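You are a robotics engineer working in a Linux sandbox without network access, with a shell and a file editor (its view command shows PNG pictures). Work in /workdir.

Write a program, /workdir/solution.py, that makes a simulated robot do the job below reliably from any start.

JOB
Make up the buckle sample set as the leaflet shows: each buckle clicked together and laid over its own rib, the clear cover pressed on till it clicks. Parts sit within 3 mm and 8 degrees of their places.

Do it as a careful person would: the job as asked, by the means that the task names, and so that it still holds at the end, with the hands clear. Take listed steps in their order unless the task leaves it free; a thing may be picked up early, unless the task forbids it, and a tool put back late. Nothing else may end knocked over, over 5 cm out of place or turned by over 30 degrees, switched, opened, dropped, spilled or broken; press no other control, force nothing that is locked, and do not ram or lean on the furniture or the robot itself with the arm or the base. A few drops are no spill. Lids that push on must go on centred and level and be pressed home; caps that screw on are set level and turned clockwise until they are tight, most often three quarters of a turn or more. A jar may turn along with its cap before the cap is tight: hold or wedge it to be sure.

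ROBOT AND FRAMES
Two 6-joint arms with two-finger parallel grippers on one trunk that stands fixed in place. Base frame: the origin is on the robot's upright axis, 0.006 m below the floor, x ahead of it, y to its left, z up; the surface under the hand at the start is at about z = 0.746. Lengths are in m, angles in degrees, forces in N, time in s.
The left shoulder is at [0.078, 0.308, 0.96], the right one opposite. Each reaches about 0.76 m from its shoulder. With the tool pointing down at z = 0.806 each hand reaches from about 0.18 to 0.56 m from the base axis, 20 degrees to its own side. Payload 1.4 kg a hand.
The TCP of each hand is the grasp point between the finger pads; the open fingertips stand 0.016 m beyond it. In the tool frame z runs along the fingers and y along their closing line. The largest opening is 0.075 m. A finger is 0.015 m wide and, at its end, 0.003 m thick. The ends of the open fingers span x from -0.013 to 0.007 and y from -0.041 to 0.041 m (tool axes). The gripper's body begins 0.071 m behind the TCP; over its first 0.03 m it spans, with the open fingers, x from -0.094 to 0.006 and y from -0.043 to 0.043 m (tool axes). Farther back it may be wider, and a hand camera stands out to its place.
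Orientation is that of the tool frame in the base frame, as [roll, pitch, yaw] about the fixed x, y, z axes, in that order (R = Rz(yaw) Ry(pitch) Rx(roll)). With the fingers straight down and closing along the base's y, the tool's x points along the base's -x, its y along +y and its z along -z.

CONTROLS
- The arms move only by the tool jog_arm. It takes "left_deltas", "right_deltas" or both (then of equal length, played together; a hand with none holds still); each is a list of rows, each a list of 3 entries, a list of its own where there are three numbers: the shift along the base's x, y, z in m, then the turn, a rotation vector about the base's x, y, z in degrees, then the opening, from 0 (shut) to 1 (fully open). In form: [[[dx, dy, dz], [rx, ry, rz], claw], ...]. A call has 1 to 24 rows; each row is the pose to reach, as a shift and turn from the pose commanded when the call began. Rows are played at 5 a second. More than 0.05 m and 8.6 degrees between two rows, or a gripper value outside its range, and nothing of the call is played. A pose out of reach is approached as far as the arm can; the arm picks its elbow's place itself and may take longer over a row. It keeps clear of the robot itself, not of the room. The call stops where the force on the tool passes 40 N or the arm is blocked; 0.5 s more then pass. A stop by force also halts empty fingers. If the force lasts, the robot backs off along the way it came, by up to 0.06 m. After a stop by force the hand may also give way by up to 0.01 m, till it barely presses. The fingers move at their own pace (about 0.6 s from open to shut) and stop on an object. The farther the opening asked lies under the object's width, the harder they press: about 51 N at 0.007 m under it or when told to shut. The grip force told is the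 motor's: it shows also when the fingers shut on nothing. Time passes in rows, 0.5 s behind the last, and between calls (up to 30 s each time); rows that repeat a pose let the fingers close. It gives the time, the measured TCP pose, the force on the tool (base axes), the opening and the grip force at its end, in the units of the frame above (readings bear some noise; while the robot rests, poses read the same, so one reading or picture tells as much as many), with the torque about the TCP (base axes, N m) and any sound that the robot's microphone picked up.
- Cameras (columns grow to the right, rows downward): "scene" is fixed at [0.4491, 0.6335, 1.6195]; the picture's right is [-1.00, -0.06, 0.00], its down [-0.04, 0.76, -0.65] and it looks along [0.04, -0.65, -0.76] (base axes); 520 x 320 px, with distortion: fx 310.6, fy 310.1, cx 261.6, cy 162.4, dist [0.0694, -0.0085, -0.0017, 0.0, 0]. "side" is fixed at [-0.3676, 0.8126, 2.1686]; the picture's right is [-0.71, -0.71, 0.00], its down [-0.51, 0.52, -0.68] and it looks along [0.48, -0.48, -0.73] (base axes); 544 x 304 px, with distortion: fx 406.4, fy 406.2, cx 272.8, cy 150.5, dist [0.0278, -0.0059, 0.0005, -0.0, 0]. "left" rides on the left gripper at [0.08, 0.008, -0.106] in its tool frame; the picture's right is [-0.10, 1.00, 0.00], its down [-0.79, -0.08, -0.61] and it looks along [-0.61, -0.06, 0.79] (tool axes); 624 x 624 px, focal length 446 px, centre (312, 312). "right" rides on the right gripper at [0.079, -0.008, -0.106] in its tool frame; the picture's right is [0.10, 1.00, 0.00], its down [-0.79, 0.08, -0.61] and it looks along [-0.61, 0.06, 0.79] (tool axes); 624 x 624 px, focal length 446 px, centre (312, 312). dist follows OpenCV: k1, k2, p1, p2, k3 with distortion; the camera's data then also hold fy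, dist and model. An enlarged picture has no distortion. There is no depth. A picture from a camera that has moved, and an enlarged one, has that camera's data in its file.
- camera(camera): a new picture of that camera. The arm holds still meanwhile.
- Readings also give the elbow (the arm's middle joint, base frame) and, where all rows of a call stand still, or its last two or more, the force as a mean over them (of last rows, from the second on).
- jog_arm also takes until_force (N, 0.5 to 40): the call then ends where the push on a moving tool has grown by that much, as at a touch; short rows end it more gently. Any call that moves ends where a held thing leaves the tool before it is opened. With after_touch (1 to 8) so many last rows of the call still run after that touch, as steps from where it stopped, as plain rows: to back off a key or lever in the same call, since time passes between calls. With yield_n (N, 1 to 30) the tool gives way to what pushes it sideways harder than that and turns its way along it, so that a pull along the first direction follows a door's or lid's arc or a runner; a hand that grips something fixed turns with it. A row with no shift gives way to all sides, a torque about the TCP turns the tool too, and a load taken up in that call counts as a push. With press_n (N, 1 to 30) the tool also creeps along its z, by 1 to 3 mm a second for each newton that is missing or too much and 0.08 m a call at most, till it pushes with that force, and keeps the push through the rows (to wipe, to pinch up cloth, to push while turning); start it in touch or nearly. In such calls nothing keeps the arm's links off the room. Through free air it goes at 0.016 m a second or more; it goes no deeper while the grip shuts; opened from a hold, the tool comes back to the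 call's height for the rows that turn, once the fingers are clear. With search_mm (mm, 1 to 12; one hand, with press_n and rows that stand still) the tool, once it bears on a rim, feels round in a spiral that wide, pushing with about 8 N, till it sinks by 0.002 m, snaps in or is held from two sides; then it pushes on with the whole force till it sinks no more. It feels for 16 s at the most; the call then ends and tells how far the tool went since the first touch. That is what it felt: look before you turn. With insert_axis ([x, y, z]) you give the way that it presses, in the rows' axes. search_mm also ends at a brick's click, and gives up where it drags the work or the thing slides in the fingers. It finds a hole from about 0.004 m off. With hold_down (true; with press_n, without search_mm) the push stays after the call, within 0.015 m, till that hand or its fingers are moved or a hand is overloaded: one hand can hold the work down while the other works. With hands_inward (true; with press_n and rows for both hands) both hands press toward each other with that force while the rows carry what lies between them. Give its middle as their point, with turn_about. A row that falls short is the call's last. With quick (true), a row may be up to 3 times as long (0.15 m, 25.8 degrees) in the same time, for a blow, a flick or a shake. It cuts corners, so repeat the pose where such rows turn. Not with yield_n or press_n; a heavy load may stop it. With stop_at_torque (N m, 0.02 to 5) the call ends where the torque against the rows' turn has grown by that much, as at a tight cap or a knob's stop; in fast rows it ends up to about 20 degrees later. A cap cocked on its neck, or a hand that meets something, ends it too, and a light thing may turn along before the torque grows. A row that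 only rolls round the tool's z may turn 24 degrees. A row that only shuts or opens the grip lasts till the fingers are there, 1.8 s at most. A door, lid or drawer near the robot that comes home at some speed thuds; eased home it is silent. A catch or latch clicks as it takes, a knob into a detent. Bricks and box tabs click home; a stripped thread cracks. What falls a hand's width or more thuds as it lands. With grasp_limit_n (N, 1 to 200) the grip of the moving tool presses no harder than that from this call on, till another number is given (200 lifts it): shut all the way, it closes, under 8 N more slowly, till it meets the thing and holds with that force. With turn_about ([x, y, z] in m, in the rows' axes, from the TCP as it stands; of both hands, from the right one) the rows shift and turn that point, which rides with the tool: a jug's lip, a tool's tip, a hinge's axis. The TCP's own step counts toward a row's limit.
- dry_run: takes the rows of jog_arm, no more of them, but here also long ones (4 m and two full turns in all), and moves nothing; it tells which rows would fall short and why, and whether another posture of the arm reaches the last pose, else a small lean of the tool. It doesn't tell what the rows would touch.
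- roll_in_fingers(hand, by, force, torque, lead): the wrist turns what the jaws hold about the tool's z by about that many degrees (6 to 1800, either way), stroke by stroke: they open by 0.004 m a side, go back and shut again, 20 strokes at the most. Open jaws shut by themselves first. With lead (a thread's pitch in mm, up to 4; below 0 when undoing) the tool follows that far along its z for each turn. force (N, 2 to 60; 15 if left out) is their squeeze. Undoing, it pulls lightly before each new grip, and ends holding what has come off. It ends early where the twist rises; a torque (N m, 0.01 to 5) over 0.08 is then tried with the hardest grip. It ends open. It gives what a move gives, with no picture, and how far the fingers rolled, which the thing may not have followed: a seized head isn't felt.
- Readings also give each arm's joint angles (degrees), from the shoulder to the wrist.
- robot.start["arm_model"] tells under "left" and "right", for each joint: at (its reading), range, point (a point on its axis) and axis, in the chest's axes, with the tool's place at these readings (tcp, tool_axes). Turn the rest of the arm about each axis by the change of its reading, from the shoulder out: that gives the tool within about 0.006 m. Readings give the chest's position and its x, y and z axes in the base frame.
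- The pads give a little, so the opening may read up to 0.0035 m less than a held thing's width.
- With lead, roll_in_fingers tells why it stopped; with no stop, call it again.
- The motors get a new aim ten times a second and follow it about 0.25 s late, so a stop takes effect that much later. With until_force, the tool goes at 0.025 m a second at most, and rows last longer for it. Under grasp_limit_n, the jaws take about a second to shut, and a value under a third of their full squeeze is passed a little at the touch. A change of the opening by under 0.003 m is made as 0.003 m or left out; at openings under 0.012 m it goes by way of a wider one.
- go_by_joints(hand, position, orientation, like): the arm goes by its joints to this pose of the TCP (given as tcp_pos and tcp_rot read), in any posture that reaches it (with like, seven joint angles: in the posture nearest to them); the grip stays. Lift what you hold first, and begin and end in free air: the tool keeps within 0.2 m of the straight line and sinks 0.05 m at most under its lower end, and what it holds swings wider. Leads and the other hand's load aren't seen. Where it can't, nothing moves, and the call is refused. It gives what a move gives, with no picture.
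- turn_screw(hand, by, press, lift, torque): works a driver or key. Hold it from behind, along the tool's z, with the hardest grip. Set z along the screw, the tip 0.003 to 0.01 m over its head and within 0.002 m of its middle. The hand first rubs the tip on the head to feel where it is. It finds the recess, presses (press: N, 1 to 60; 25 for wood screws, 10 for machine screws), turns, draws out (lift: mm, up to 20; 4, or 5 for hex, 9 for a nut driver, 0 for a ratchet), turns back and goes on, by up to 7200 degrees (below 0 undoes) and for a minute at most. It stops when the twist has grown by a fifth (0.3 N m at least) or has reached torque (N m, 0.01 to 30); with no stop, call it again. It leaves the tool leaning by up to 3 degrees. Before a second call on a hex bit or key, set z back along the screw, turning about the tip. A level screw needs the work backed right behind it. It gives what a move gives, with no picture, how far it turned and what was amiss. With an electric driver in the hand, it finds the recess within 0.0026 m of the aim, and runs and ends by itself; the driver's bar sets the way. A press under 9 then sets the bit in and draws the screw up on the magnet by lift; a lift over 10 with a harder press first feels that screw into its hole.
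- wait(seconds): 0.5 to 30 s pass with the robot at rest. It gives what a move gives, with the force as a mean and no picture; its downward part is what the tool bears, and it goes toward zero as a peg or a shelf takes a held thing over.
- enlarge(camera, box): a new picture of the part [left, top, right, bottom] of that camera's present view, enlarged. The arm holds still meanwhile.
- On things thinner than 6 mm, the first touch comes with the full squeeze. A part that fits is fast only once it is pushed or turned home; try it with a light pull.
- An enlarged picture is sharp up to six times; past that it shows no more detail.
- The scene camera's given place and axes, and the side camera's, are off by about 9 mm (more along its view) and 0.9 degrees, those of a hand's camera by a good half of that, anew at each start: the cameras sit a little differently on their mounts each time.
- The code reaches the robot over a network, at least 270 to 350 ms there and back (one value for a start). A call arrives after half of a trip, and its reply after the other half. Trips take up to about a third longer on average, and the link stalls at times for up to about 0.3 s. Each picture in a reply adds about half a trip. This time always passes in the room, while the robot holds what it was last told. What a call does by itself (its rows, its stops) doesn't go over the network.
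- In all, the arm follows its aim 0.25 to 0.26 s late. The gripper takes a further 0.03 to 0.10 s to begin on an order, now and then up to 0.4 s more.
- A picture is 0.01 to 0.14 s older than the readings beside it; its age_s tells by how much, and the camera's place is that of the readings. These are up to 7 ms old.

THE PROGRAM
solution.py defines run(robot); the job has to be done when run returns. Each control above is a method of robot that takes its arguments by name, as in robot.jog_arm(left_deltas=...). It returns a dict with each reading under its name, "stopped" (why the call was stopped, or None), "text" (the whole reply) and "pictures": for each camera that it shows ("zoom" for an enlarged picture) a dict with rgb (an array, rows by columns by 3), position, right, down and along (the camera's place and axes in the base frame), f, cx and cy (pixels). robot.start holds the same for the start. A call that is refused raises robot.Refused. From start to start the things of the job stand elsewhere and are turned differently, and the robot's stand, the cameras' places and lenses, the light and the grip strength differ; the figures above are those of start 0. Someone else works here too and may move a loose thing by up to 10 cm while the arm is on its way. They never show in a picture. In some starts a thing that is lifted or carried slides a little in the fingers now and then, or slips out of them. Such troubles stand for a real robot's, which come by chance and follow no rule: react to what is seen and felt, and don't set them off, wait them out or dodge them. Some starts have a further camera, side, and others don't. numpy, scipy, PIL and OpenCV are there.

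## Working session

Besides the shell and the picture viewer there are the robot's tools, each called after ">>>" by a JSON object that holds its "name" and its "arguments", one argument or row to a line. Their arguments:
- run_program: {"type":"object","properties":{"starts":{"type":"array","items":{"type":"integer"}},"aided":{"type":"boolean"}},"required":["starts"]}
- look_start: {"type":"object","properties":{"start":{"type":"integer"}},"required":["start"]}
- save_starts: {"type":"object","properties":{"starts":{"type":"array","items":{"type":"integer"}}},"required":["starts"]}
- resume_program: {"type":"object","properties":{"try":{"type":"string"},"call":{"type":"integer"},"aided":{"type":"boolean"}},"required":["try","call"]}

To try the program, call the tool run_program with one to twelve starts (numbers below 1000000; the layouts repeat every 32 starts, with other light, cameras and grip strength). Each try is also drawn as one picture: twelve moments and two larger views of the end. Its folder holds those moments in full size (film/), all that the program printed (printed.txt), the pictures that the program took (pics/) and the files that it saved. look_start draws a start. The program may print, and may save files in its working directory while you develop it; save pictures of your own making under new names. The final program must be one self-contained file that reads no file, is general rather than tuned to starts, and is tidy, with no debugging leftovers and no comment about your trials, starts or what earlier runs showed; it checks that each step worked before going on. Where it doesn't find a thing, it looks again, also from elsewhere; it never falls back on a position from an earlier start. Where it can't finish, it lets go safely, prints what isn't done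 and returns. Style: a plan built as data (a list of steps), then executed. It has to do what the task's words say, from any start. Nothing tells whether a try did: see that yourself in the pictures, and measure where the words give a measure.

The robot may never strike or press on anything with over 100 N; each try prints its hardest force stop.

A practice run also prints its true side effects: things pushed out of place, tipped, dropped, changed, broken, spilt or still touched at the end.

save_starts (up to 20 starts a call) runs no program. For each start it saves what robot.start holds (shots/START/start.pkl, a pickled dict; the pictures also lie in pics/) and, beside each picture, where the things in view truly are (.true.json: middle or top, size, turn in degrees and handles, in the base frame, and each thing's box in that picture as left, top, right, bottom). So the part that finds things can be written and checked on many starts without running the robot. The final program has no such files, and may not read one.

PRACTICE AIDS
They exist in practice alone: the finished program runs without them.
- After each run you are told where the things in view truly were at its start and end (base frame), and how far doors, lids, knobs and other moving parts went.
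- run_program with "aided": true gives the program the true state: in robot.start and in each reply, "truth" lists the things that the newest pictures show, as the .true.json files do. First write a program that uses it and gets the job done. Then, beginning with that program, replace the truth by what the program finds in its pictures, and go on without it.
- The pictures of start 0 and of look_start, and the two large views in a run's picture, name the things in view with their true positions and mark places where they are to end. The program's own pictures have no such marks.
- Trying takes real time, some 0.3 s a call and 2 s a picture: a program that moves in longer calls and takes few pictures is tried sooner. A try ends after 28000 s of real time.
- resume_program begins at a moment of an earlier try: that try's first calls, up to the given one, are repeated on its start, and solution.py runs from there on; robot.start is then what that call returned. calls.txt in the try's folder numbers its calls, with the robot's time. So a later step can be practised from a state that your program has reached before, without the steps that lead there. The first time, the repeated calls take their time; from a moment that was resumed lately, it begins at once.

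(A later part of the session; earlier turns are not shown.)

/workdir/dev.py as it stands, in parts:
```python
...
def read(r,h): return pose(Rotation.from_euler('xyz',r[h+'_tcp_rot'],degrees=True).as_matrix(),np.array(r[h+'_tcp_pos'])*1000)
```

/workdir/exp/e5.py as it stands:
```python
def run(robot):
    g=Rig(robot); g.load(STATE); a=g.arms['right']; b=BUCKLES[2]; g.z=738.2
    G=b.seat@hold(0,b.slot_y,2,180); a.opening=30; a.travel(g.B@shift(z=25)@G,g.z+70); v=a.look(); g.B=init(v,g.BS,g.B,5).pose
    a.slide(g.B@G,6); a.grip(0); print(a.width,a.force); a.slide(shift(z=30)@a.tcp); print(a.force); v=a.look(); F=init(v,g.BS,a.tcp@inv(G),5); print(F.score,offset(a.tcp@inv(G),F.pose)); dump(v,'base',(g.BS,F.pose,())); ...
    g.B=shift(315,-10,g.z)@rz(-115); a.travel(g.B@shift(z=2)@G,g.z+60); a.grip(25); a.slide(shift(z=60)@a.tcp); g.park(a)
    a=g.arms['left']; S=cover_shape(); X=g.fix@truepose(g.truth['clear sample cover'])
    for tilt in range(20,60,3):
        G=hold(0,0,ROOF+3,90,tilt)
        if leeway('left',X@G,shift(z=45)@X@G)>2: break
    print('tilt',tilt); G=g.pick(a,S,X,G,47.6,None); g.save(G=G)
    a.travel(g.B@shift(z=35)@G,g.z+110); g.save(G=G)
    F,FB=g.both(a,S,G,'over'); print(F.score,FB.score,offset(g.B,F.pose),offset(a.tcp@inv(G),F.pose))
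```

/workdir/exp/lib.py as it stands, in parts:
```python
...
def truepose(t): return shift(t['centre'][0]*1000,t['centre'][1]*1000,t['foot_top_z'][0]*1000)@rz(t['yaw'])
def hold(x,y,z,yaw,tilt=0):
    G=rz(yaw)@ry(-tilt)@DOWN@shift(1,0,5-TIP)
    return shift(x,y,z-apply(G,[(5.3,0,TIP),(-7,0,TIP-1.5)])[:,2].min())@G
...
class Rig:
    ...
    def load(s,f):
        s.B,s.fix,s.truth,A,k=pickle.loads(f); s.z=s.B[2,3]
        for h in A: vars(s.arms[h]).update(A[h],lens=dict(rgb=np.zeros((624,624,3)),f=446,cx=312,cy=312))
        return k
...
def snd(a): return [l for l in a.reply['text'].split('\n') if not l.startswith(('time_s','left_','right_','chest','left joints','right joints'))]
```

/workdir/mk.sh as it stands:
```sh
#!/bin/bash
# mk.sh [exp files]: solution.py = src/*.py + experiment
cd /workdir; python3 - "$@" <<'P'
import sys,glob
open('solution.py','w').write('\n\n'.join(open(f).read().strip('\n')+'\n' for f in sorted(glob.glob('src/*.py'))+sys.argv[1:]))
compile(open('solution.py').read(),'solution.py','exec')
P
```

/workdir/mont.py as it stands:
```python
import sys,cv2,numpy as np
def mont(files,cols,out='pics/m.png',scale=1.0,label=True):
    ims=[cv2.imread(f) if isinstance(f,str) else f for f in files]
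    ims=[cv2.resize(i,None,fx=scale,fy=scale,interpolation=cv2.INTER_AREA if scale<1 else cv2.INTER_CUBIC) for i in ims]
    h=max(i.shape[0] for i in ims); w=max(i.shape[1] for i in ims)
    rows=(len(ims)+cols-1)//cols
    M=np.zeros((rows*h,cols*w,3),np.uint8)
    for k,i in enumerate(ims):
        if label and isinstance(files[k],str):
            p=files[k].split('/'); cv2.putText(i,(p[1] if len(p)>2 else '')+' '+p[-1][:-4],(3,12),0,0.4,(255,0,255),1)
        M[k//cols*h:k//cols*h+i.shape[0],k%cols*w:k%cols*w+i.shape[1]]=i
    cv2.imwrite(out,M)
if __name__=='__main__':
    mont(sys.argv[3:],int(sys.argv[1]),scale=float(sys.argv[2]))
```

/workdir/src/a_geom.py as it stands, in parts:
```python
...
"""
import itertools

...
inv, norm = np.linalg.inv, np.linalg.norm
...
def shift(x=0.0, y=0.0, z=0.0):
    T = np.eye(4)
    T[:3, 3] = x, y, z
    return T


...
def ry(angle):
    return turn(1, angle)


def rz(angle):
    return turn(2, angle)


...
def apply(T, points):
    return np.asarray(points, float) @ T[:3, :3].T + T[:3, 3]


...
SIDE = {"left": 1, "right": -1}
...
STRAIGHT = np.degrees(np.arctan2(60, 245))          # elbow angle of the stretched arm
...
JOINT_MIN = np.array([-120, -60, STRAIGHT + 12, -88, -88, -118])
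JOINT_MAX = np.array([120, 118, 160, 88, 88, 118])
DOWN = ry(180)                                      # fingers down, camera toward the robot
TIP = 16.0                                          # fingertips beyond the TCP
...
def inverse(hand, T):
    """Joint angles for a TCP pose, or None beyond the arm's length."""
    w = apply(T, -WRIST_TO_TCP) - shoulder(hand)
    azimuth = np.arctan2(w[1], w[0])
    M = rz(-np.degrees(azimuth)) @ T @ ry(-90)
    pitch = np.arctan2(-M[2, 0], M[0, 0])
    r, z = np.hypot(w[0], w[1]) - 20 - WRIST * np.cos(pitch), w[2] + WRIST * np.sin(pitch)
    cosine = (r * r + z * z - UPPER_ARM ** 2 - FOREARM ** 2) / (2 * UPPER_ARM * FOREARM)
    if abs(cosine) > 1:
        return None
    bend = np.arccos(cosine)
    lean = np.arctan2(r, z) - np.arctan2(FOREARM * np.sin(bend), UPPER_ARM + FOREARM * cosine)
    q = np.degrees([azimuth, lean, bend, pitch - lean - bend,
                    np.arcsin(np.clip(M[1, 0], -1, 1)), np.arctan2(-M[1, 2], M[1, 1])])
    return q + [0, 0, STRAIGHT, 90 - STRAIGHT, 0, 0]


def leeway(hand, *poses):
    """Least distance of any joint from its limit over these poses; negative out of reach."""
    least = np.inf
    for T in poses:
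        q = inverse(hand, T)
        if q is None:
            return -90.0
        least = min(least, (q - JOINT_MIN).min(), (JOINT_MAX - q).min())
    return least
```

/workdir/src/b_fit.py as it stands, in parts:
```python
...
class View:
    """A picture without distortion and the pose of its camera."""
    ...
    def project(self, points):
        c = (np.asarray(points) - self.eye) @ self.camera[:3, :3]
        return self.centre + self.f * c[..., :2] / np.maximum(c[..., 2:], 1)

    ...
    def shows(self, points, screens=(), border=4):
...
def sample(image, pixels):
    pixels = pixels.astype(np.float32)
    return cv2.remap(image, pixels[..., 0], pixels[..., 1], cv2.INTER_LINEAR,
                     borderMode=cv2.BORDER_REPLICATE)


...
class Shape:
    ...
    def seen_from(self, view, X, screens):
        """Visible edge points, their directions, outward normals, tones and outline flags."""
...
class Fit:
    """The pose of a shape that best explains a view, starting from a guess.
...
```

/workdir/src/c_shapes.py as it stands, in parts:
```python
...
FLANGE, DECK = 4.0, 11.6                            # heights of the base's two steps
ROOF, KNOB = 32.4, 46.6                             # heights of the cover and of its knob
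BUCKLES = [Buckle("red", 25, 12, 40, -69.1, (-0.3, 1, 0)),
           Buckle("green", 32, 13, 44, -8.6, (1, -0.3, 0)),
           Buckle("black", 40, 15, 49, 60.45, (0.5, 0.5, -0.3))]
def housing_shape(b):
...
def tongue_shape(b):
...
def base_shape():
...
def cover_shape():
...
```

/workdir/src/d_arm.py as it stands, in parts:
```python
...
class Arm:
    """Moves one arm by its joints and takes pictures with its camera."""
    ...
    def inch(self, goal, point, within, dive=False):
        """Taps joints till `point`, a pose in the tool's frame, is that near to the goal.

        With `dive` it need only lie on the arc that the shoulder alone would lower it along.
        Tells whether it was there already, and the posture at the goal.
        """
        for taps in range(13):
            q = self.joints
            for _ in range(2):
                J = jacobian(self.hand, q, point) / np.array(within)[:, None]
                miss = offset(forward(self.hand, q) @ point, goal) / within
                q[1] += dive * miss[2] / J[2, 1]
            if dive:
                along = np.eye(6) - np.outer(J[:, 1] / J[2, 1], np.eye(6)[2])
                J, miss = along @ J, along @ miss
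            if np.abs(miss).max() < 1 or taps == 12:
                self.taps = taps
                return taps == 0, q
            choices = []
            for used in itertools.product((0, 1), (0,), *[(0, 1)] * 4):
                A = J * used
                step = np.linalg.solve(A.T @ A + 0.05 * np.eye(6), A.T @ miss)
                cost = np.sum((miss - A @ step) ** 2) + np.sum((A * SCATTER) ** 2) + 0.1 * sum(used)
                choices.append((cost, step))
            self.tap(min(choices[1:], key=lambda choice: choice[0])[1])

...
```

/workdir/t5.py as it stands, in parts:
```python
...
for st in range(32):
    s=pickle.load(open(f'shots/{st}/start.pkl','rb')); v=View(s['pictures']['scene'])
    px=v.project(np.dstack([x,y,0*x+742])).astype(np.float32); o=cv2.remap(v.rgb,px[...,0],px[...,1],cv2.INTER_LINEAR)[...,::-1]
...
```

View /workdir/pics/m.png

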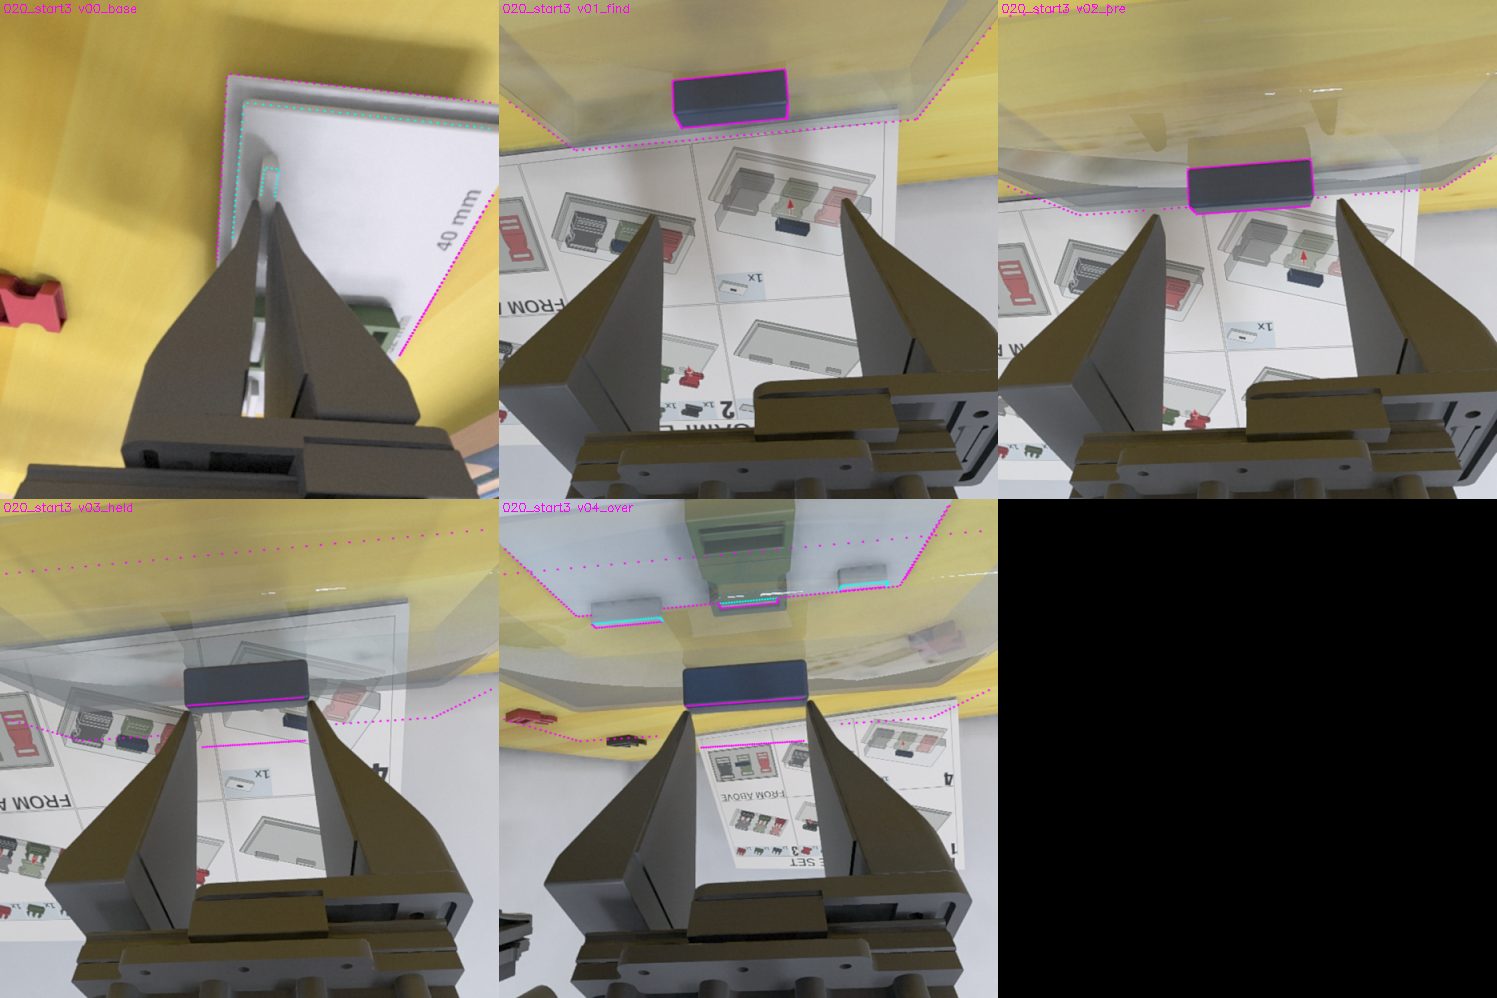

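View /workdir/runs/020_start3/film.png

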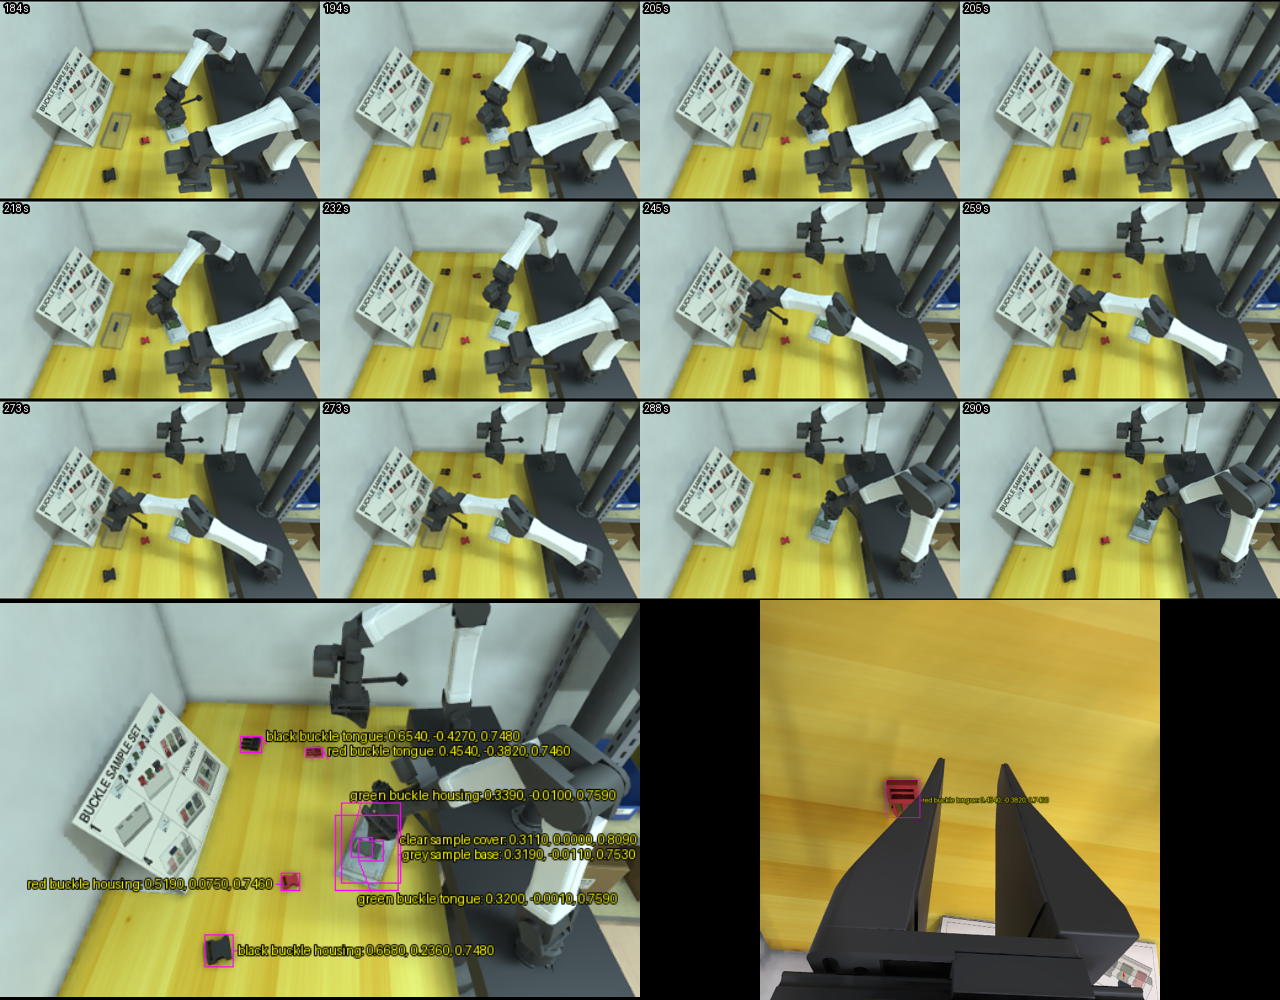

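```bash
cd /workdir && cat > exp/verbose.py <<'E'
_play=Arm.play
def play(s,path,**k):
    r=_play(s,path,**k); print('  P',s.hand[0],len(path),s.reading.round(0),'read-aim',s.reading-s.aim,s.force,snd(s)); return r
Arm.play=play
E
sed -i 's/for taps in range(13)/for taps in range(13)/' src/d_arm.py; sed -i 's/a.inch(X@G,np.eye(4),(1.5,2,1.5,1,1,2)); print(.settled.,a.taps,/print("settled",/' exp/lib.py; ./mk.sh exp/lib.py exp/verbose.py exp/state.py exp/e5.py
```

```text
(no output)
```

>>> {"name": "resume_program", "arguments": {
  "try": "014_start3",
  "call": 94,
  "aided": true
}}

```text
start 3: the program crashed; ended at 254 s after 18 calls; force stops 0; side effects: sample cover is still touched; picture: runs/021_start3/film.png
truly, at the start (base frame, m): grey sample base middle [0.377, -0.016, 0.753], turned -72.0 degrees; red buckle housing middle [0.519, 0.075, 0.746], turned -77.0 degrees; green buckle housing middle [0.459, 0.184, 0.747], turned -124.0 degrees; black buckle housing middle [0.668, 0.236, 0.748], turned -76.0 degrees; red buckle tongue middle [0.454, -0.382, 0.746], turned -84.0 degrees; green buckle tongue middle [0.401, -0.271, 0.747], turned -98.0 degrees; black buckle tongue middle [0.654, -0.427, 0.748], turned -98.0 degrees; clear sample cover middle [0.66, 0.012, 0.764], turned -100.0 degrees
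truly, at the end (base frame, m): grey sample base middle [0.319, -0.011, 0.753], turned -115.0 degrees; red buckle housing middle [0.519, 0.075, 0.746], turned -77.0 degrees; green buckle housing middle [0.339, -0.011, 0.759], turned -115.0 degrees; black buckle housing middle [0.668, 0.236, 0.748], turned -76.0 degrees; red buckle tongue middle [0.454, -0.382, 0.746], turned -84.0 degrees; green buckle tongue middle [0.32, -0.002, 0.759], turned -115.0 degrees; black buckle tongue middle [0.654, -0.427, 0.748], turned -98.0 degrees; clear sample cover middle [0.656, 0.017, 0.801], turned -100.0 degrees; leaflet middle [0.832, -0.122, 0.873], turned -97.0 degrees
] [ 0.2 -0.1 -0.7] []
  P r 11 [ 39.  50.  80.  47.   1. -73.] read-aim [-0.11  0.16 -0.14 -0.06 -0.36 -0.65] [ 0.3 -0.6  0. ] []
  P r 3 [ 39.  50.  80.  47.   1. -73.] read-aim [-0.07  0.16 -0.11 -0.04 -0.38 -0.65] [-0.4 -1.2 -0.2] []
4.4 [-0.4 -1.2 -0.2]
  P r 8 [ 39.  48.  79.  52.   1. -73.] read-aim [-0.43  0.86  0.5  -1.22 -0.41 -0.55] [-0.1  0.  -1.8] []
[-0.1  0.  -1.8]
0.7892376681614349 [ 2.47  0.1  -4.11 -0.69  0.11  0.02]
  P r 19 [ 44.  38. 102.  38.   0. -25.] read-aim [-0.33  0.51  0.31 -0.13 -0.75 -0.48] [ 0.2 -0.4 -1.9] []
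  P r 3 [ 44.  38. 102.  38.   1. -25.] read-aim [-0.36  0.51  0.32 -0.12 -0.66 -0.48] [ 0.3 -0.3 -1.1] []
  P r 12 [ 44.  31.  98.  49.   0. -25.] read-aim [-0.32  0.31  0.31 -1.02 -0.61 -0.55] [-0.9 -0.7 -0.5] []
  P r 23 [ -5.   5. 116.  56.   1.  -9.] read-aim [ 0.08 -0.31 -0.07 -0.86 -0.44 -0.51] [-0.4 -0.1 -0.1] []
tilt 44
  P l 28 [-27.  72.  30.  35.  11. -14.] read-aim [-0.04  0.17 -0.43 -0.07 -0.63 -0.33] [ 3.2 -0.6 -0.1] []
found 0.825531914893617 [-0.04  0.02] 0.01913370392321667
  P l 11 [-27.  77.  30.  30.  11. -15.] read-aim [-0.1   0.29 -0.85 -0.17 -0.51 -0.62] [-1.   0.4  1.3] []
at grasp [-6.91  2.42 -2.38 -0.05 -0.59 -0.42]
settled [-6.91  2.42 -2.38 -0.05 -0.59 -0.42]
pre 0.7922705314009661 [ 1.   -0.97 -0.36  0.13 -0.27 -0.58]
  P l 3 [-27.  77.  30.  30.  11. -15.] read-aim [-0.09  0.29 -0.85 -0.17 -0.51 -0.62] [-2.9  1.6 -0.4] []
width 47.0
  P l 10 [-27.  79.  18.  41.  11. -15.] read-aim [-0.28  1.55 -2.26  1.67 -0.5  -0.55] [-1.2  0.2 -1.2] []
held 0.09289617486338798 [ 0.76 -0.45  1.95 -0.09  0.77  0.85]
Traceback (most recent call last):
  File "solution.py", line 730, in run
    a.travel(g.B@shift(z=35)@G,g.z+110); g.save(G=G)
    ~~~~~~~~^^^^^^^^^^^^^^^^^^^^^^^^^^^
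  File "solution.py", line 569, in travel
    path = self.line(self.tcp, raised(self.tcp), 25) if self.tcp[2, 3] < floor - 5 else []
           ~~~~~~~~~^^^^^^^^^^^^^^^^^^^^^^^^^^^^^^^^
  File "solution.py", line 552, in line
    return [self.solve(start @ twist(step * s * s * (3 - 2 * s))) for s in shares]
            ~~~~~~~~~~^^^^^^^^^^^^^^^^^^^^^^^^^^^^^^^^^^^^^^^^^^^
  File "solution.py", line 507, in solve
    raise Trouble(f"the {self.hand} arm does not reach")
<run_path>.Trouble: the left arm does not reach
```

```bash
cd /workdir && python3 - <<'E'
s=open('/workdir/src/a_geom.py').read()
s=s.replace('"""Joint angles for a TCP pose, or None beyond the arm\'s length."""','"""Joint angles for a TCP pose; beyond the arm\'s length, those that come nearest."""')
s=s.replace('''    if abs(cosine) > 1:
        return None
    bend = np.arccos(cosine)
''','''    bend = max(np.arccos(np.clip(cosine, -1, 1)), np.radians(JOINT_MIN[2] - STRAIGHT))
''')
a=s.index('def leeway')
s=s[:a]+'''def leeway(hand, T):
    """Least distance of any joint from its limit at this pose; not above zero out of reach."""
    q = inverse(hand, T)
    return min((q - JOINT_MIN).min(), (JOINT_MAX - q).min())
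'''
open('/workdir/src/a_geom.py','w').write(s)
E
cat > t6.py <<'E'
from dev import *
exec(open('exp/lib.py').read())
def truths(st):
    T={}
    for f in glob.glob(f'shots/{st}/pics/*.true.json'): T.update({t['name']:t for t in json.load(open(f))['things']})
    return T
def frame(t):
    X=truepose(t); n=t['name']; b=[b for b in BUCKLES if b.colour in n]
    if 'housing' in n: return X@shift(y=-b[0].length/2)
    if 'tongue' in n: return X@shift(y=(25.7-b[0].prongs)/2)
    return X
if __name__=='__main__':
  for st in range(32):
    out=[]
    for n,t in sorted(truths(st).items()):
        if 'leaf' in n: continue
        X=frame(t); b=[b for b in BUCKLES if b.colour in n]
        if 'housing' in n: gr=[(0,b[0].slot_y,3,a) for a in (90,270)]+[(0,b[0].length/2,1.5,a) for a in (0,180)]
        elif 'tongue' in n: gr=[(0,-14,3,a) for a in (90,270)]
        elif 'cover' in n: gr=[(0,0,ROOF+3,a) for a in (0,90,180,270)]
        else: gr=[(*apply(b.seat,[0,b.slot_y,2]),a) for b in BUCKLES for a in (0,90,180,270)]
        r='  X  '
        for skew,tilt in itertools.product((0,12,-12,24,-24),range(0,52,3)):
            ok=[h for h in SIDE for x,y,z,a in gr if leeway(h,X@hold(x,y,z,a+skew,tilt))>4]
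            if ok: r=f'{ok[0][0]}{tilt:2d}'+(f'/{abs(skew)}' if skew else '   '); break
        out.append(r)
    print(st,*out)
  print(sorted(truths(0)))
  for tilt in (0,15):
   for yaw in (-130,-110,-90):
    print('tilt',tilt,'yaw',yaw)
    for x in range(280,420,20):
        row=''
        for y in range(-100,101,20):
            B=shift(x,y,740)@rz(yaw); s=0
            for k,h in enumerate(SIDE):
                s+=(k+1)*all(leeway(h,B@b.seat@hold(0,b.slot_y,14,90,tilt))>10 and leeway(h,B@b.seat@hold(0,-75,5,90,tilt))>10 and max(leeway(h,B@b.seat@hold(0,20,20,a,tilt)) for a in (0,180))>10 for b in BUCKLES)
            row+='.lrB'[s]
        print('  ',x,row)
E
python3 t6.py
```

```text
0 l15    r30    r42    l 0    r 0    l 0    l 9    r 0   
1 l33    r 0    r24    l 0    r 0    l 0    l 0    r 0   
2 l 0    r33    r33    l 0    r 0    l 0    l33    r 0   
3 l36    r24    l45    l 0    r 0    l 0    l 6    r 0   
4 l18    r 3    l27    l 0    r12    l 0    l 0    r 0   
5 l30    r 0    r21    l27    r 0    l 0    l 0    r 0   
6 l42    r51/24 l42    l 0    r 0    r 0    l 0    r 0   
7 l 0    r 0    r 0    l24    r15    l 0    l 9    r 0   
8 l42    r12    r21    l 0    r 0    l 0    l 0    r 0   
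9 l24    r18    r33    l 0    r 0    l 0    l18    r 0   
10 l 0    r33    r30    l 0    r 0    l 0    l 0    r 0   
11 l 0    r27    r48    l 0    r36    l 0    l 6    r 0   
12 l24    r 0    l48    l 0    r 0    l 0    l 0    r 0   
13 l27    r12    r27    l 0    r 0    l 0    l 0    r 0   
14 l 0    r 0    r21    l42    r 0    r 0    l15    r 0   
15 l 0    r15    r33    l 0    r 0    l 0    l 0    r15   
16 l18    r 9    r30    l 0    r 0    l 0    l 0    r12   
17 l 0    r 0    r39    l 0    r 9    l 0    l 0    r 0   
18 l18    r 0    r30    l 0    r 0    r 0    l 0    r 0   
19 l30    r 3    r36    l 0    r 0    r 0    r27    r 0   
20 l45    r18    r27    l33    r 0    l 0    l15    r 0   
21 l 0    r 3    r18    l 0    r 0    l 0    r36    r 6   
22 l 0    r 9    r30    l 0    r 0    r 0    l18    r 0   
23 l 0    r 0    r45    r 0    r27    l 0    r24    r 0   
24 l 0    r 0    r36    l24    r 0    l 0    l 0    r 0   
25 l45    r 0    r27    l 0    r 0    l 0    l45    r 0   
26 l 0      X   l27    l 0      X   l 0    l 0    r18   
27 l27    r 0    r39    l 0    r21    r 0    l 0    r 0   
28 l21    r 9    r42    l 0    r 0    l 0    l 9    r 0   
29 l 0    r 6    l27    l 0    r 0    l 0    l 0    r 0   
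30 l 0    r 0    r33    l 0    r 3    l 0    l 0    r 0   
31 l 0    r 9    r39    l 0    r 0    l 0    l21    r 0   
['black buckle housing', 'black buckle tongue', 'clear sample cover', 'green buckle housing', 'green buckle tongue', 'grey sample base', 'red buckle housing', 'red buckle tongue']
tilt 0 yaw -130
   280 rrBBBBBBlll
   300 rrrBBBBllll
   320 rrrBBBlllll
   340 rrrrBllllll
   360 rrrr.llllll
   380 rrr...lllll
   400 rr.....llll
tilt 0 yaw -110
   280 rrBBBBBBlll
   300 rrrBBBBllll
   320 rrrrBBlllll
   340 rrrrrBlllll
   360 rrrrrllllll
   380 rrrr..lllll
   400 rrr.....lll
tilt 0 yaw -90
   280 rrBBBBBBlll
   300 rrrBBBBBlll
   320 rrrrBBBllll
   340 rrrrrBlllll
   360 rrrrr.lllll
   380 rrrr...llll
   400 rrr.....lll
tilt 15 yaw -130
   280 BBBBllllll.
   300 BBBBBBBllll
   320 BBBBBBBBlll
   340 BBBBBBBBlll
   360 rBBBBBBllll
   380 rrBBBBlllll
   400 rrBBBBlllll
tilt 15 yaw -110
   280 BBBBBBBBrr.
   300 BBBBBBBBBB.
   320 rBBBBBBBBll
   340 rBBBBBBBlll
   360 rrBBBBBBlll
   380 rrrBBBBllll
   400 rrrBBBlllll
tilt 15 yaw -90
   280 llBBBBBBBrr
   300 .BBBBBBBBr.
   320 rBBBBBBBBBl
   340 rrBBBBBBBll
   360 rrrBBBBBlll
   380 rrrBBBBBlll
   400 rrrrBBBllll
```

```bash
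cd /workdir && cat >> src/c_shapes.py <<'E'


def hold(x, y, z, yaw, tilt):
    """The tool's pose with its pads at x, y, its tips at height z and its camera behind `yaw`."""
    T = rz(yaw) @ ry(-tilt) @ DOWN @ shift(1, 0, 5 - TIP)
    return shift(x, y, z - apply(T, [(5.3, 0, TIP), (-7, 0, TIP - 1.5)])[:, 2].min()) @ T


Grip = namedtuple("Grip", "x y z yaw width fine")   # `fine`: fit for setting the thing in its seat


class Thing:
    """A part of the set: its shape, the box round it, the ways to grip it and where it lies."""

    def __init__(self, name, colour, shape, low, high, grips, seat=None, period=360):
        self.name, self.colour, self.shape, self.grips = name, colour, shape, grips
        self.seat, self.period = seat, period
        self.low, self.high = np.array([*low, 0.0]), np.array(high, float)
        self.middle = (self.low + self.high) * (0.5, 0.5, 0)
        self.place, self.carrier = None, None       # its pose in the room, or on the carrier

    @property
    def pose(self):
        return self.carrier.pose @ self.place if self.carrier else self.place

    def put(self, X, carrier=None):
        self.place, self.carrier = inv(carrier.pose) @ X if carrier else X, carrier

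    def at(self, spot, yaw):
        return shift(*spot) @ rz(yaw) @ shift(*-self.middle)

    def underside(self):
        xs, ys = (np.linspace(a, b, int((b - a) / 30) + 2) for a, b in zip(self.low[:2], self.high))
        return np.array([(x, y, 0) for x in xs for y in ys])

    def distance(self, points):
        local = apply(inv(self.pose), points)
        return np.maximum(self.low - local, local - self.high).max(-1)


def make_base():
    ribs = [apply(b.seat, [0, b.slot_y, 2.5]) for b in BUCKLES]
    grips = [Grip(*rib, yaw, 4.7, False) for rib in ribs for yaw in (0, 180)]
    return Thing("base", "white", base_shape(), (-102, -54), (102, 54, DECK), grips)


def make_housing(b):
    grips = [Grip(0, b.slot_y, 3, yaw, b.width, yaw == 90) for yaw in (90, 270)]
    grips += [Grip(0, b.length / 2, 2, yaw, b.length, False) for yaw in (0, 180)]
    return Thing(b.colour + " housing", b.colour, housing_shape(b), (-b.width / 2, 0),
                 (b.width / 2, b.length, b.height), grips, b.seat)


def make_tongue(b):
    grips = [Grip(0, -12, 3, yaw, b.width, yaw == 90) for yaw in (90, 270)]
    return Thing(b.colour + " tongue", b.colour, tongue_shape(b), (-b.width / 2, -b.FRAME),
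                 (b.width / 2, b.prongs, b.height), grips, b.seat)


def make_cover():
    grips = [Grip(0, 0, ROOF + 3, yaw, 47.6, True) for yaw in (90, 270)]
    grips += [Grip(0, 0, ROOF + 3, yaw, 13.5, False) for yaw in (0, 180)]
    return Thing("cover", "blue", cover_shape(), (-99.5, -51.25), (99.5, 51.25, KNOB), grips,
                 shift(z=FLANGE), period=180)
E
sed -i 's/^import itertools/import itertools\nfrom collections import namedtuple/' src/a_geom.py
cat > src/cc_find.py <<'E'
# ---------------------------------------------------------------- finding things

CELL = 4.0
CELLS = np.dstack(np.meshgrid(np.arange(150, 900, CELL), np.arange(-780, 700, CELL), [0.0]))


def box_mean(image, size):
    return cv2.blur(image.astype(np.float32), (int(size / CELL) | 1,) * 2)


class Chart:
    """A view laid out on the level plane at height z."""

    def __init__(self, view, z):
        self.points = CELLS + (0, 0, z)
        self.seen = view.shows(self.points.reshape(-1, 3), border=1).reshape(CELLS.shape[:2])
        self.rgb = sample(view.rgb, view.project(self.points)) * self.seen[..., None]
        r, g, b = self.rgb.transpose(2, 0, 1) + 4
        self.red, self.blue = (r - g) / (r + g), (b - r) / (b + r)
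        self.green = (g - np.maximum(r, b)) / (g + np.maximum(r, b))
        self.wood = self.seen & (b < 0.8 * np.minimum(r, g)) & (self.red < 0.3)
        usual = self.wood & (norm(CELLS - (480, 0, 0), axis=2) < 300)
        for tint, tolerance in ((self.red, 0.07), (self.blue, 0.2)) * int(usual.sum() > 200):
            self.wood &= np.abs(tint - np.median(tint[usual])) < tolerance
        if self.wood.any():
            self.red = self.red - np.median(self.red[self.wood])

    def likeness(self, colour):
        """How much each cell looks like the middle of a thing of this colour on the table."""
        light = self.rgb[..., 1]
        if colour == "white":
            wood_light = box_mean(light * self.wood, 300) / (box_mean(self.wood, 300) + 1e-3)
            pale = self.seen & ~self.wood & (self.rgb[..., 2] > 0.75 * wood_light)
            return box_mean(pale, 100) * np.minimum(box_mean(self.wood, 260), 0.6)
        around = cv2.morphologyEx(light, cv2.MORPH_CLOSE, np.ones((25, 25)))
        dark = self.seen * (1 - light / (around + 1))
        tints = {"red": (self.red - 0.05) / 0.15, "green": (self.green + 0.02) / 0.08,
                 "blue": (self.blue + 0.02) / 0.15}
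        tints = {name: np.clip(tint, 0, 1) for name, tint in tints.items()}
        tints["black"] = np.clip((dark - 0.5) / 0.2, 0, 1) * (1 - 0.8 * np.max(list(tints.values()), 0))
        blob = box_mean(np.clip((dark - 0.2) / 0.15, 0, 1) * (0.15 + tints[colour]), 28)
        return blob * np.clip(box_mean(self.wood, 120) / 0.4, 0.25, 1)

    def spots(self, colour, count):
        likeness = self.likeness(colour)
        for _ in range(count):
            if likeness.max() < 0.06:
                return
            spot = self.points.reshape(-1, 3)[likeness.argmax()]
            yield spot
            likeness[norm(self.points - spot, axis=2) < (90 if colour == "white" else 36)] = 0

    def table(self, spot):
        """The outline of the table top that this spot is on."""
        solid = cv2.morphologyEx(self.wood.astype(np.uint8), cv2.MORPH_OPEN, np.ones((7, 7)))
        labels = cv2.connectedComponents(solid)[1]
        near = labels[(solid > 0) & (norm(self.points - spot, axis=2) < 220)]
        return self.points[np.isin(labels, near)][:, :2]


def search(view, thing, spot, radius, spread, screens=(), yaws=None):
    """The best fit of a thing that lies about level, with its middle within `radius` of the spot."""
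    step = 4.0 if thing.colour == "white" else 2.0
    smooth = cv2.GaussianBlur(view.rgb, (0, 0), max(0.5 * step * view.f / norm(spot - view.eye), 0.5))
    span = np.arange(-radius, radius + 0.1, step)
    grid = np.array([(x, y, 0) for x in span for y in span])
    guesses = []
    for yaw in np.arange(0, thing.period, 16 / step) if yaws is None else yaws:
        X = thing.at(spot, yaw)
        points, _, out, tone, outline, _ = thing.shape.seen_from(view, X, screens)
        some = np.flatnonzero(outline)[::max(outline.sum() // 50, 1)]
        if len(some) < 20:
            continue
        inner, outer = (sample(smooth, view.project(apply(X, points[some] + d * out[some]) + grid[:, None]))
                        for d in (-step, step))
        rise = ((outer - inner) * tone[some]).sum(2) / (np.maximum(inner, outer)[..., 1] + 25)
        merit = np.clip(rise / 0.2, -1, 1).mean(1)
        guesses.append((merit.max(), shift(*grid[merit.argmax()]) @ X))
    guesses.sort(key=lambda guess: -guess[0])
    fits = [Fit(view, thing.shape, X, spread, (2.5 * step, 1.5 * step, 2, 1, 1), screens)
            for _, X in guesses[:5]]
    return max(fits, key=lambda fit: fit.score, default=Fit(view, thing.shape, np.eye(4), spread, ()))
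E
cat > t7.py <<'E'
from t6 import *
import time
TH={t.name:t for t in [make_base(),make_cover()]+[f(b) for b in BUCKLES for f in (make_housing,make_tongue)]}
def nm(n): return n.replace('grey sample ','').replace('clear sample ','').replace(' buckle','')
if __name__=='__main__':
  ims=[]
  for st in range(32):
    s=pickle.load(open(f'shots/{st}/start.pkl','rb')); line=f'{st:2d}'
    for cam in ('scene','side'):
        v=View(s['pictures'][cam]); T={nm(t['name']):t for t in json.load(open(f'shots/{st}/pics/000_{cam}.true.json'))['things']}
        C={z:Chart(v,742+z) for z in (8,42)}
        for n,th in TH.items():
            if n not in T: line+='     -'; continue
            d=[norm(p[:2]-1000*np.array(T[n]['centre'][:2])) for p in C[42 if n=='cover' else 8].spots(th.colour,8)]; k=[i for i,x in enumerate(d) if x<(50 if cam=='scene' else 70)]
            line+=f'  {k[0]}:{d[k[0]]:2.0f}' if k else '  MISS'
        line+=' |'
        if cam=='scene':
            c=C[8]; im=(255*(c.rgb[...,::-1]/255)**.8).astype(np.uint8).copy(); im[c.wood]//=2
            P=c.table(np.r_[1000*np.array(truths(st)['grey sample base']['centre'][:2]),750]); H=cv2.convexHull(((P-(150,-780))/4).astype(np.int32)); cv2.polylines(im,[H],True,(255,0,255)); ims.append(np.ascontiguousarray(im.transpose(1,0,2)[::-1,::-1]))
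    print(line)
  print(list(TH)); mont.mont(ims,5,scale=.85)
E
time python3 t7.py
```

```text
 0  0:16  0:10  1: 7  0: 5  0: 2  1: 4  3:15  1:21 |  0:61  MISS  MISS  0:12  0: 9  1:11  5:15  0:20 |
 1  0:21  0:21  1:23  0:25  1:28  0:20  2:14  0:17 |  0:23  MISS  0: 6  1: 6  0: 4  1:11  3: 8  1:14 |
 2  0:39  0:15  0:17  1:13  0:16  1: 9  2:10  0:16 |  6:69  MISS  0:29  1:21  0:17  3:25  2:34  0:35 |
 3  0:34  5:22  1:16  0:38  1:12  0:33  1: 7  0:44 |  1:60  MISS  MISS  MISS  3: 4  MISS  3: 8  0:17 |
 4  0:31  2:20  1:12  0: 6  1:22  0: 4  2:24  1: 9 |  2:66  MISS  1: 6  0: 3  0: 5  5: 8  MISS  0: 6 |
 5  0:40  1:15  1: 5  0:30  0:17  1:29  2: 4  0:34 |  0:11  0:17  1:13  0:23  0:13  1:22  1:21  0:31 |
 6  MISS  MISS  3:30  MISS  6:36  MISS  2:22  MISS |  0:57  MISS  0:12  1:10  0:13  4:20  0:10  6:26 |
 7  3:39  0: 9  1: 2  0:11  0: 7  1:21  2:16  0:24 |  0:49  4:22  MISS  0:23  MISS  0:34  5: 9  1:39 |
 8  0:14  0:15  1:19  0:28  0:10  1:21  5:23  3:28 |  4:35  MISS  1:29  0:12  0:15  3:16  1:10  MISS |
 9  1:34  0: 7  0: 8  1: 9  0:10  1:13  7:23  0:18 |  0:31  0:15  1:13  0:20  0:11  1:19  2:12  0:21 |
10  0:16  1: 9  0: 8  1:11  0:11  1: 8  4:12  2:21 |  0:60  0:28  0:25  1:29  0:22  1:22  1:22  0:29 |
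11  1:37  4:10  1:11  0:17  1:13  0: 9  5:18  0: 5 |  0:39  MISS  MISS  0:15  5:55  0:20  MISS  0:29 |
12  0: 4  1: 7  1: 9  0:11  0: 1  1:11  6:15  0:11 |  0:22  MISS  0:16  1:30  0:18  1:23  0:26  MISS |
13  2:32  0:25  1:18  0:39  0:27  1:39  1:13  0:32 |  0:42  0:15  1: 9  0:18  0: 9  1:13  1:19  0:15 |
14  0:27  MISS  0: 4  1: 7  0:12  1: 1  2:19  0: 9 |  0:14  1:13  1:14  0:22  0:12  1:18  5:27  4:11 |
15  0:44  1:16  1:19  0:15  0:16  1:14  4:29  3:22 |  0:25  0: 9  1: 5  0:14  0: 6  1:15  1: 5  0:22 |
16  1:39  0:19  1:23  0:35  0:26  1:39  2: 4  0:20 |  0:16  0: 8  0: 9  1: 9  0:12  1:24  5:23  1:15 |
17  1:28  MISS  1:17  0:21  0:20  1:23  1:34  0:31 |  0:50  0:14  1:11  0:16  1:11  0:14  2:13  0:19 |
18  1:37  5:18  0:12  1:23  1: 4  0:25  2: 1  0:28 |  0:17  2:13  1:18  0:22  0:14  1:23  2: 3  0:19 |
19  0:39  0:16  0:10  1:20  0: 8  1:18  2:13  3:27 |  0: 4  4:19  0:12  1:22  0:14  1:26  1:16  3:27 |
20  MISS  4:41  1:31  0:47  0:40  1:47  1:39  3:46 |  0:31  0:12  1:15  0:11  0:14  1: 9  3:25  1:16 |
21  0:22  0:16  0:11  1:26  0: 8  1:26  2: 9  1:24 |  0:15  0: 4  0: 1  1: 7  0: 2  1: 9  5:16  0: 8 |
22  0:15  7:13  1:15  0:13  0:18  1:16  2:35  0: 2 |  0:33  MISS  0: 5  1:14  6:61  0: 9  MISS  MISS |
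23  0:17  1:21  0:22  1:18  0:22  1:30  3: 6  0:27 |  0: 1  3: 9  0: 5  1: 5  0: 1  1: 5  3:18  0:15 |
24  0:14  0: 6  1: 9  0:14  0:10  1: 3  1:20  0:16 |  3:49  MISS  1: 9  0:10  0: 6  MISS  MISS  1:19 |
25  MISS  0:20  1:15  0:26  0:18  1:26  2: 6  0:26 |  0: 9  MISS  0: 8  1:18  0: 4  1: 9  0:14  1: 4 |
26  0:37  0:20  1:13  0:29  0:16  1:22  2:15  1:34 |  0:22  MISS  1: 9  0: 9  1: 4  0: 8  MISS  0:10 |
27  0:14  1:24  1:16  0:26  0:11  1:24  2:18  0:16 |  0: 3  0:12  0: 5  1:14  0:10  2:19  5: 4  0:22 |
28  0:36  0:17  1:12  0:29  1: 9  0:33  2: 6  0:43 |  0:36  2: 7  0:14  1:16  0: 6  1:19  3: 6  1:14 |
29  0:43  0: 5  0: 1  1: 6  0: 2  1: 9  3:15  0: 9 |  0:35  0:14  0:12  1:19  0:11  1:19  3:28  0:20 |
30  0:23  0: 3  1: 3  0: 9  0: 9  1: 5  6:14  2:21 |  0:10  MISS  0:10  1:10  0:14  3:12  2:11  MISS |
31  0:17  0: 6  1: 2  0: 3  0: 4  1: 9  2:12  1: 9 |  0:14  MISS  0: 6  1: 6  0: 5  1: 8  MISS  1:15 |
['base', 'cover', 'red housing', 'red tongue', 'green housing', 'green tongue', 'black housing', 'black tongue']
real	0m8.712s
user	0m8.473s
sys	0m0.364s
```

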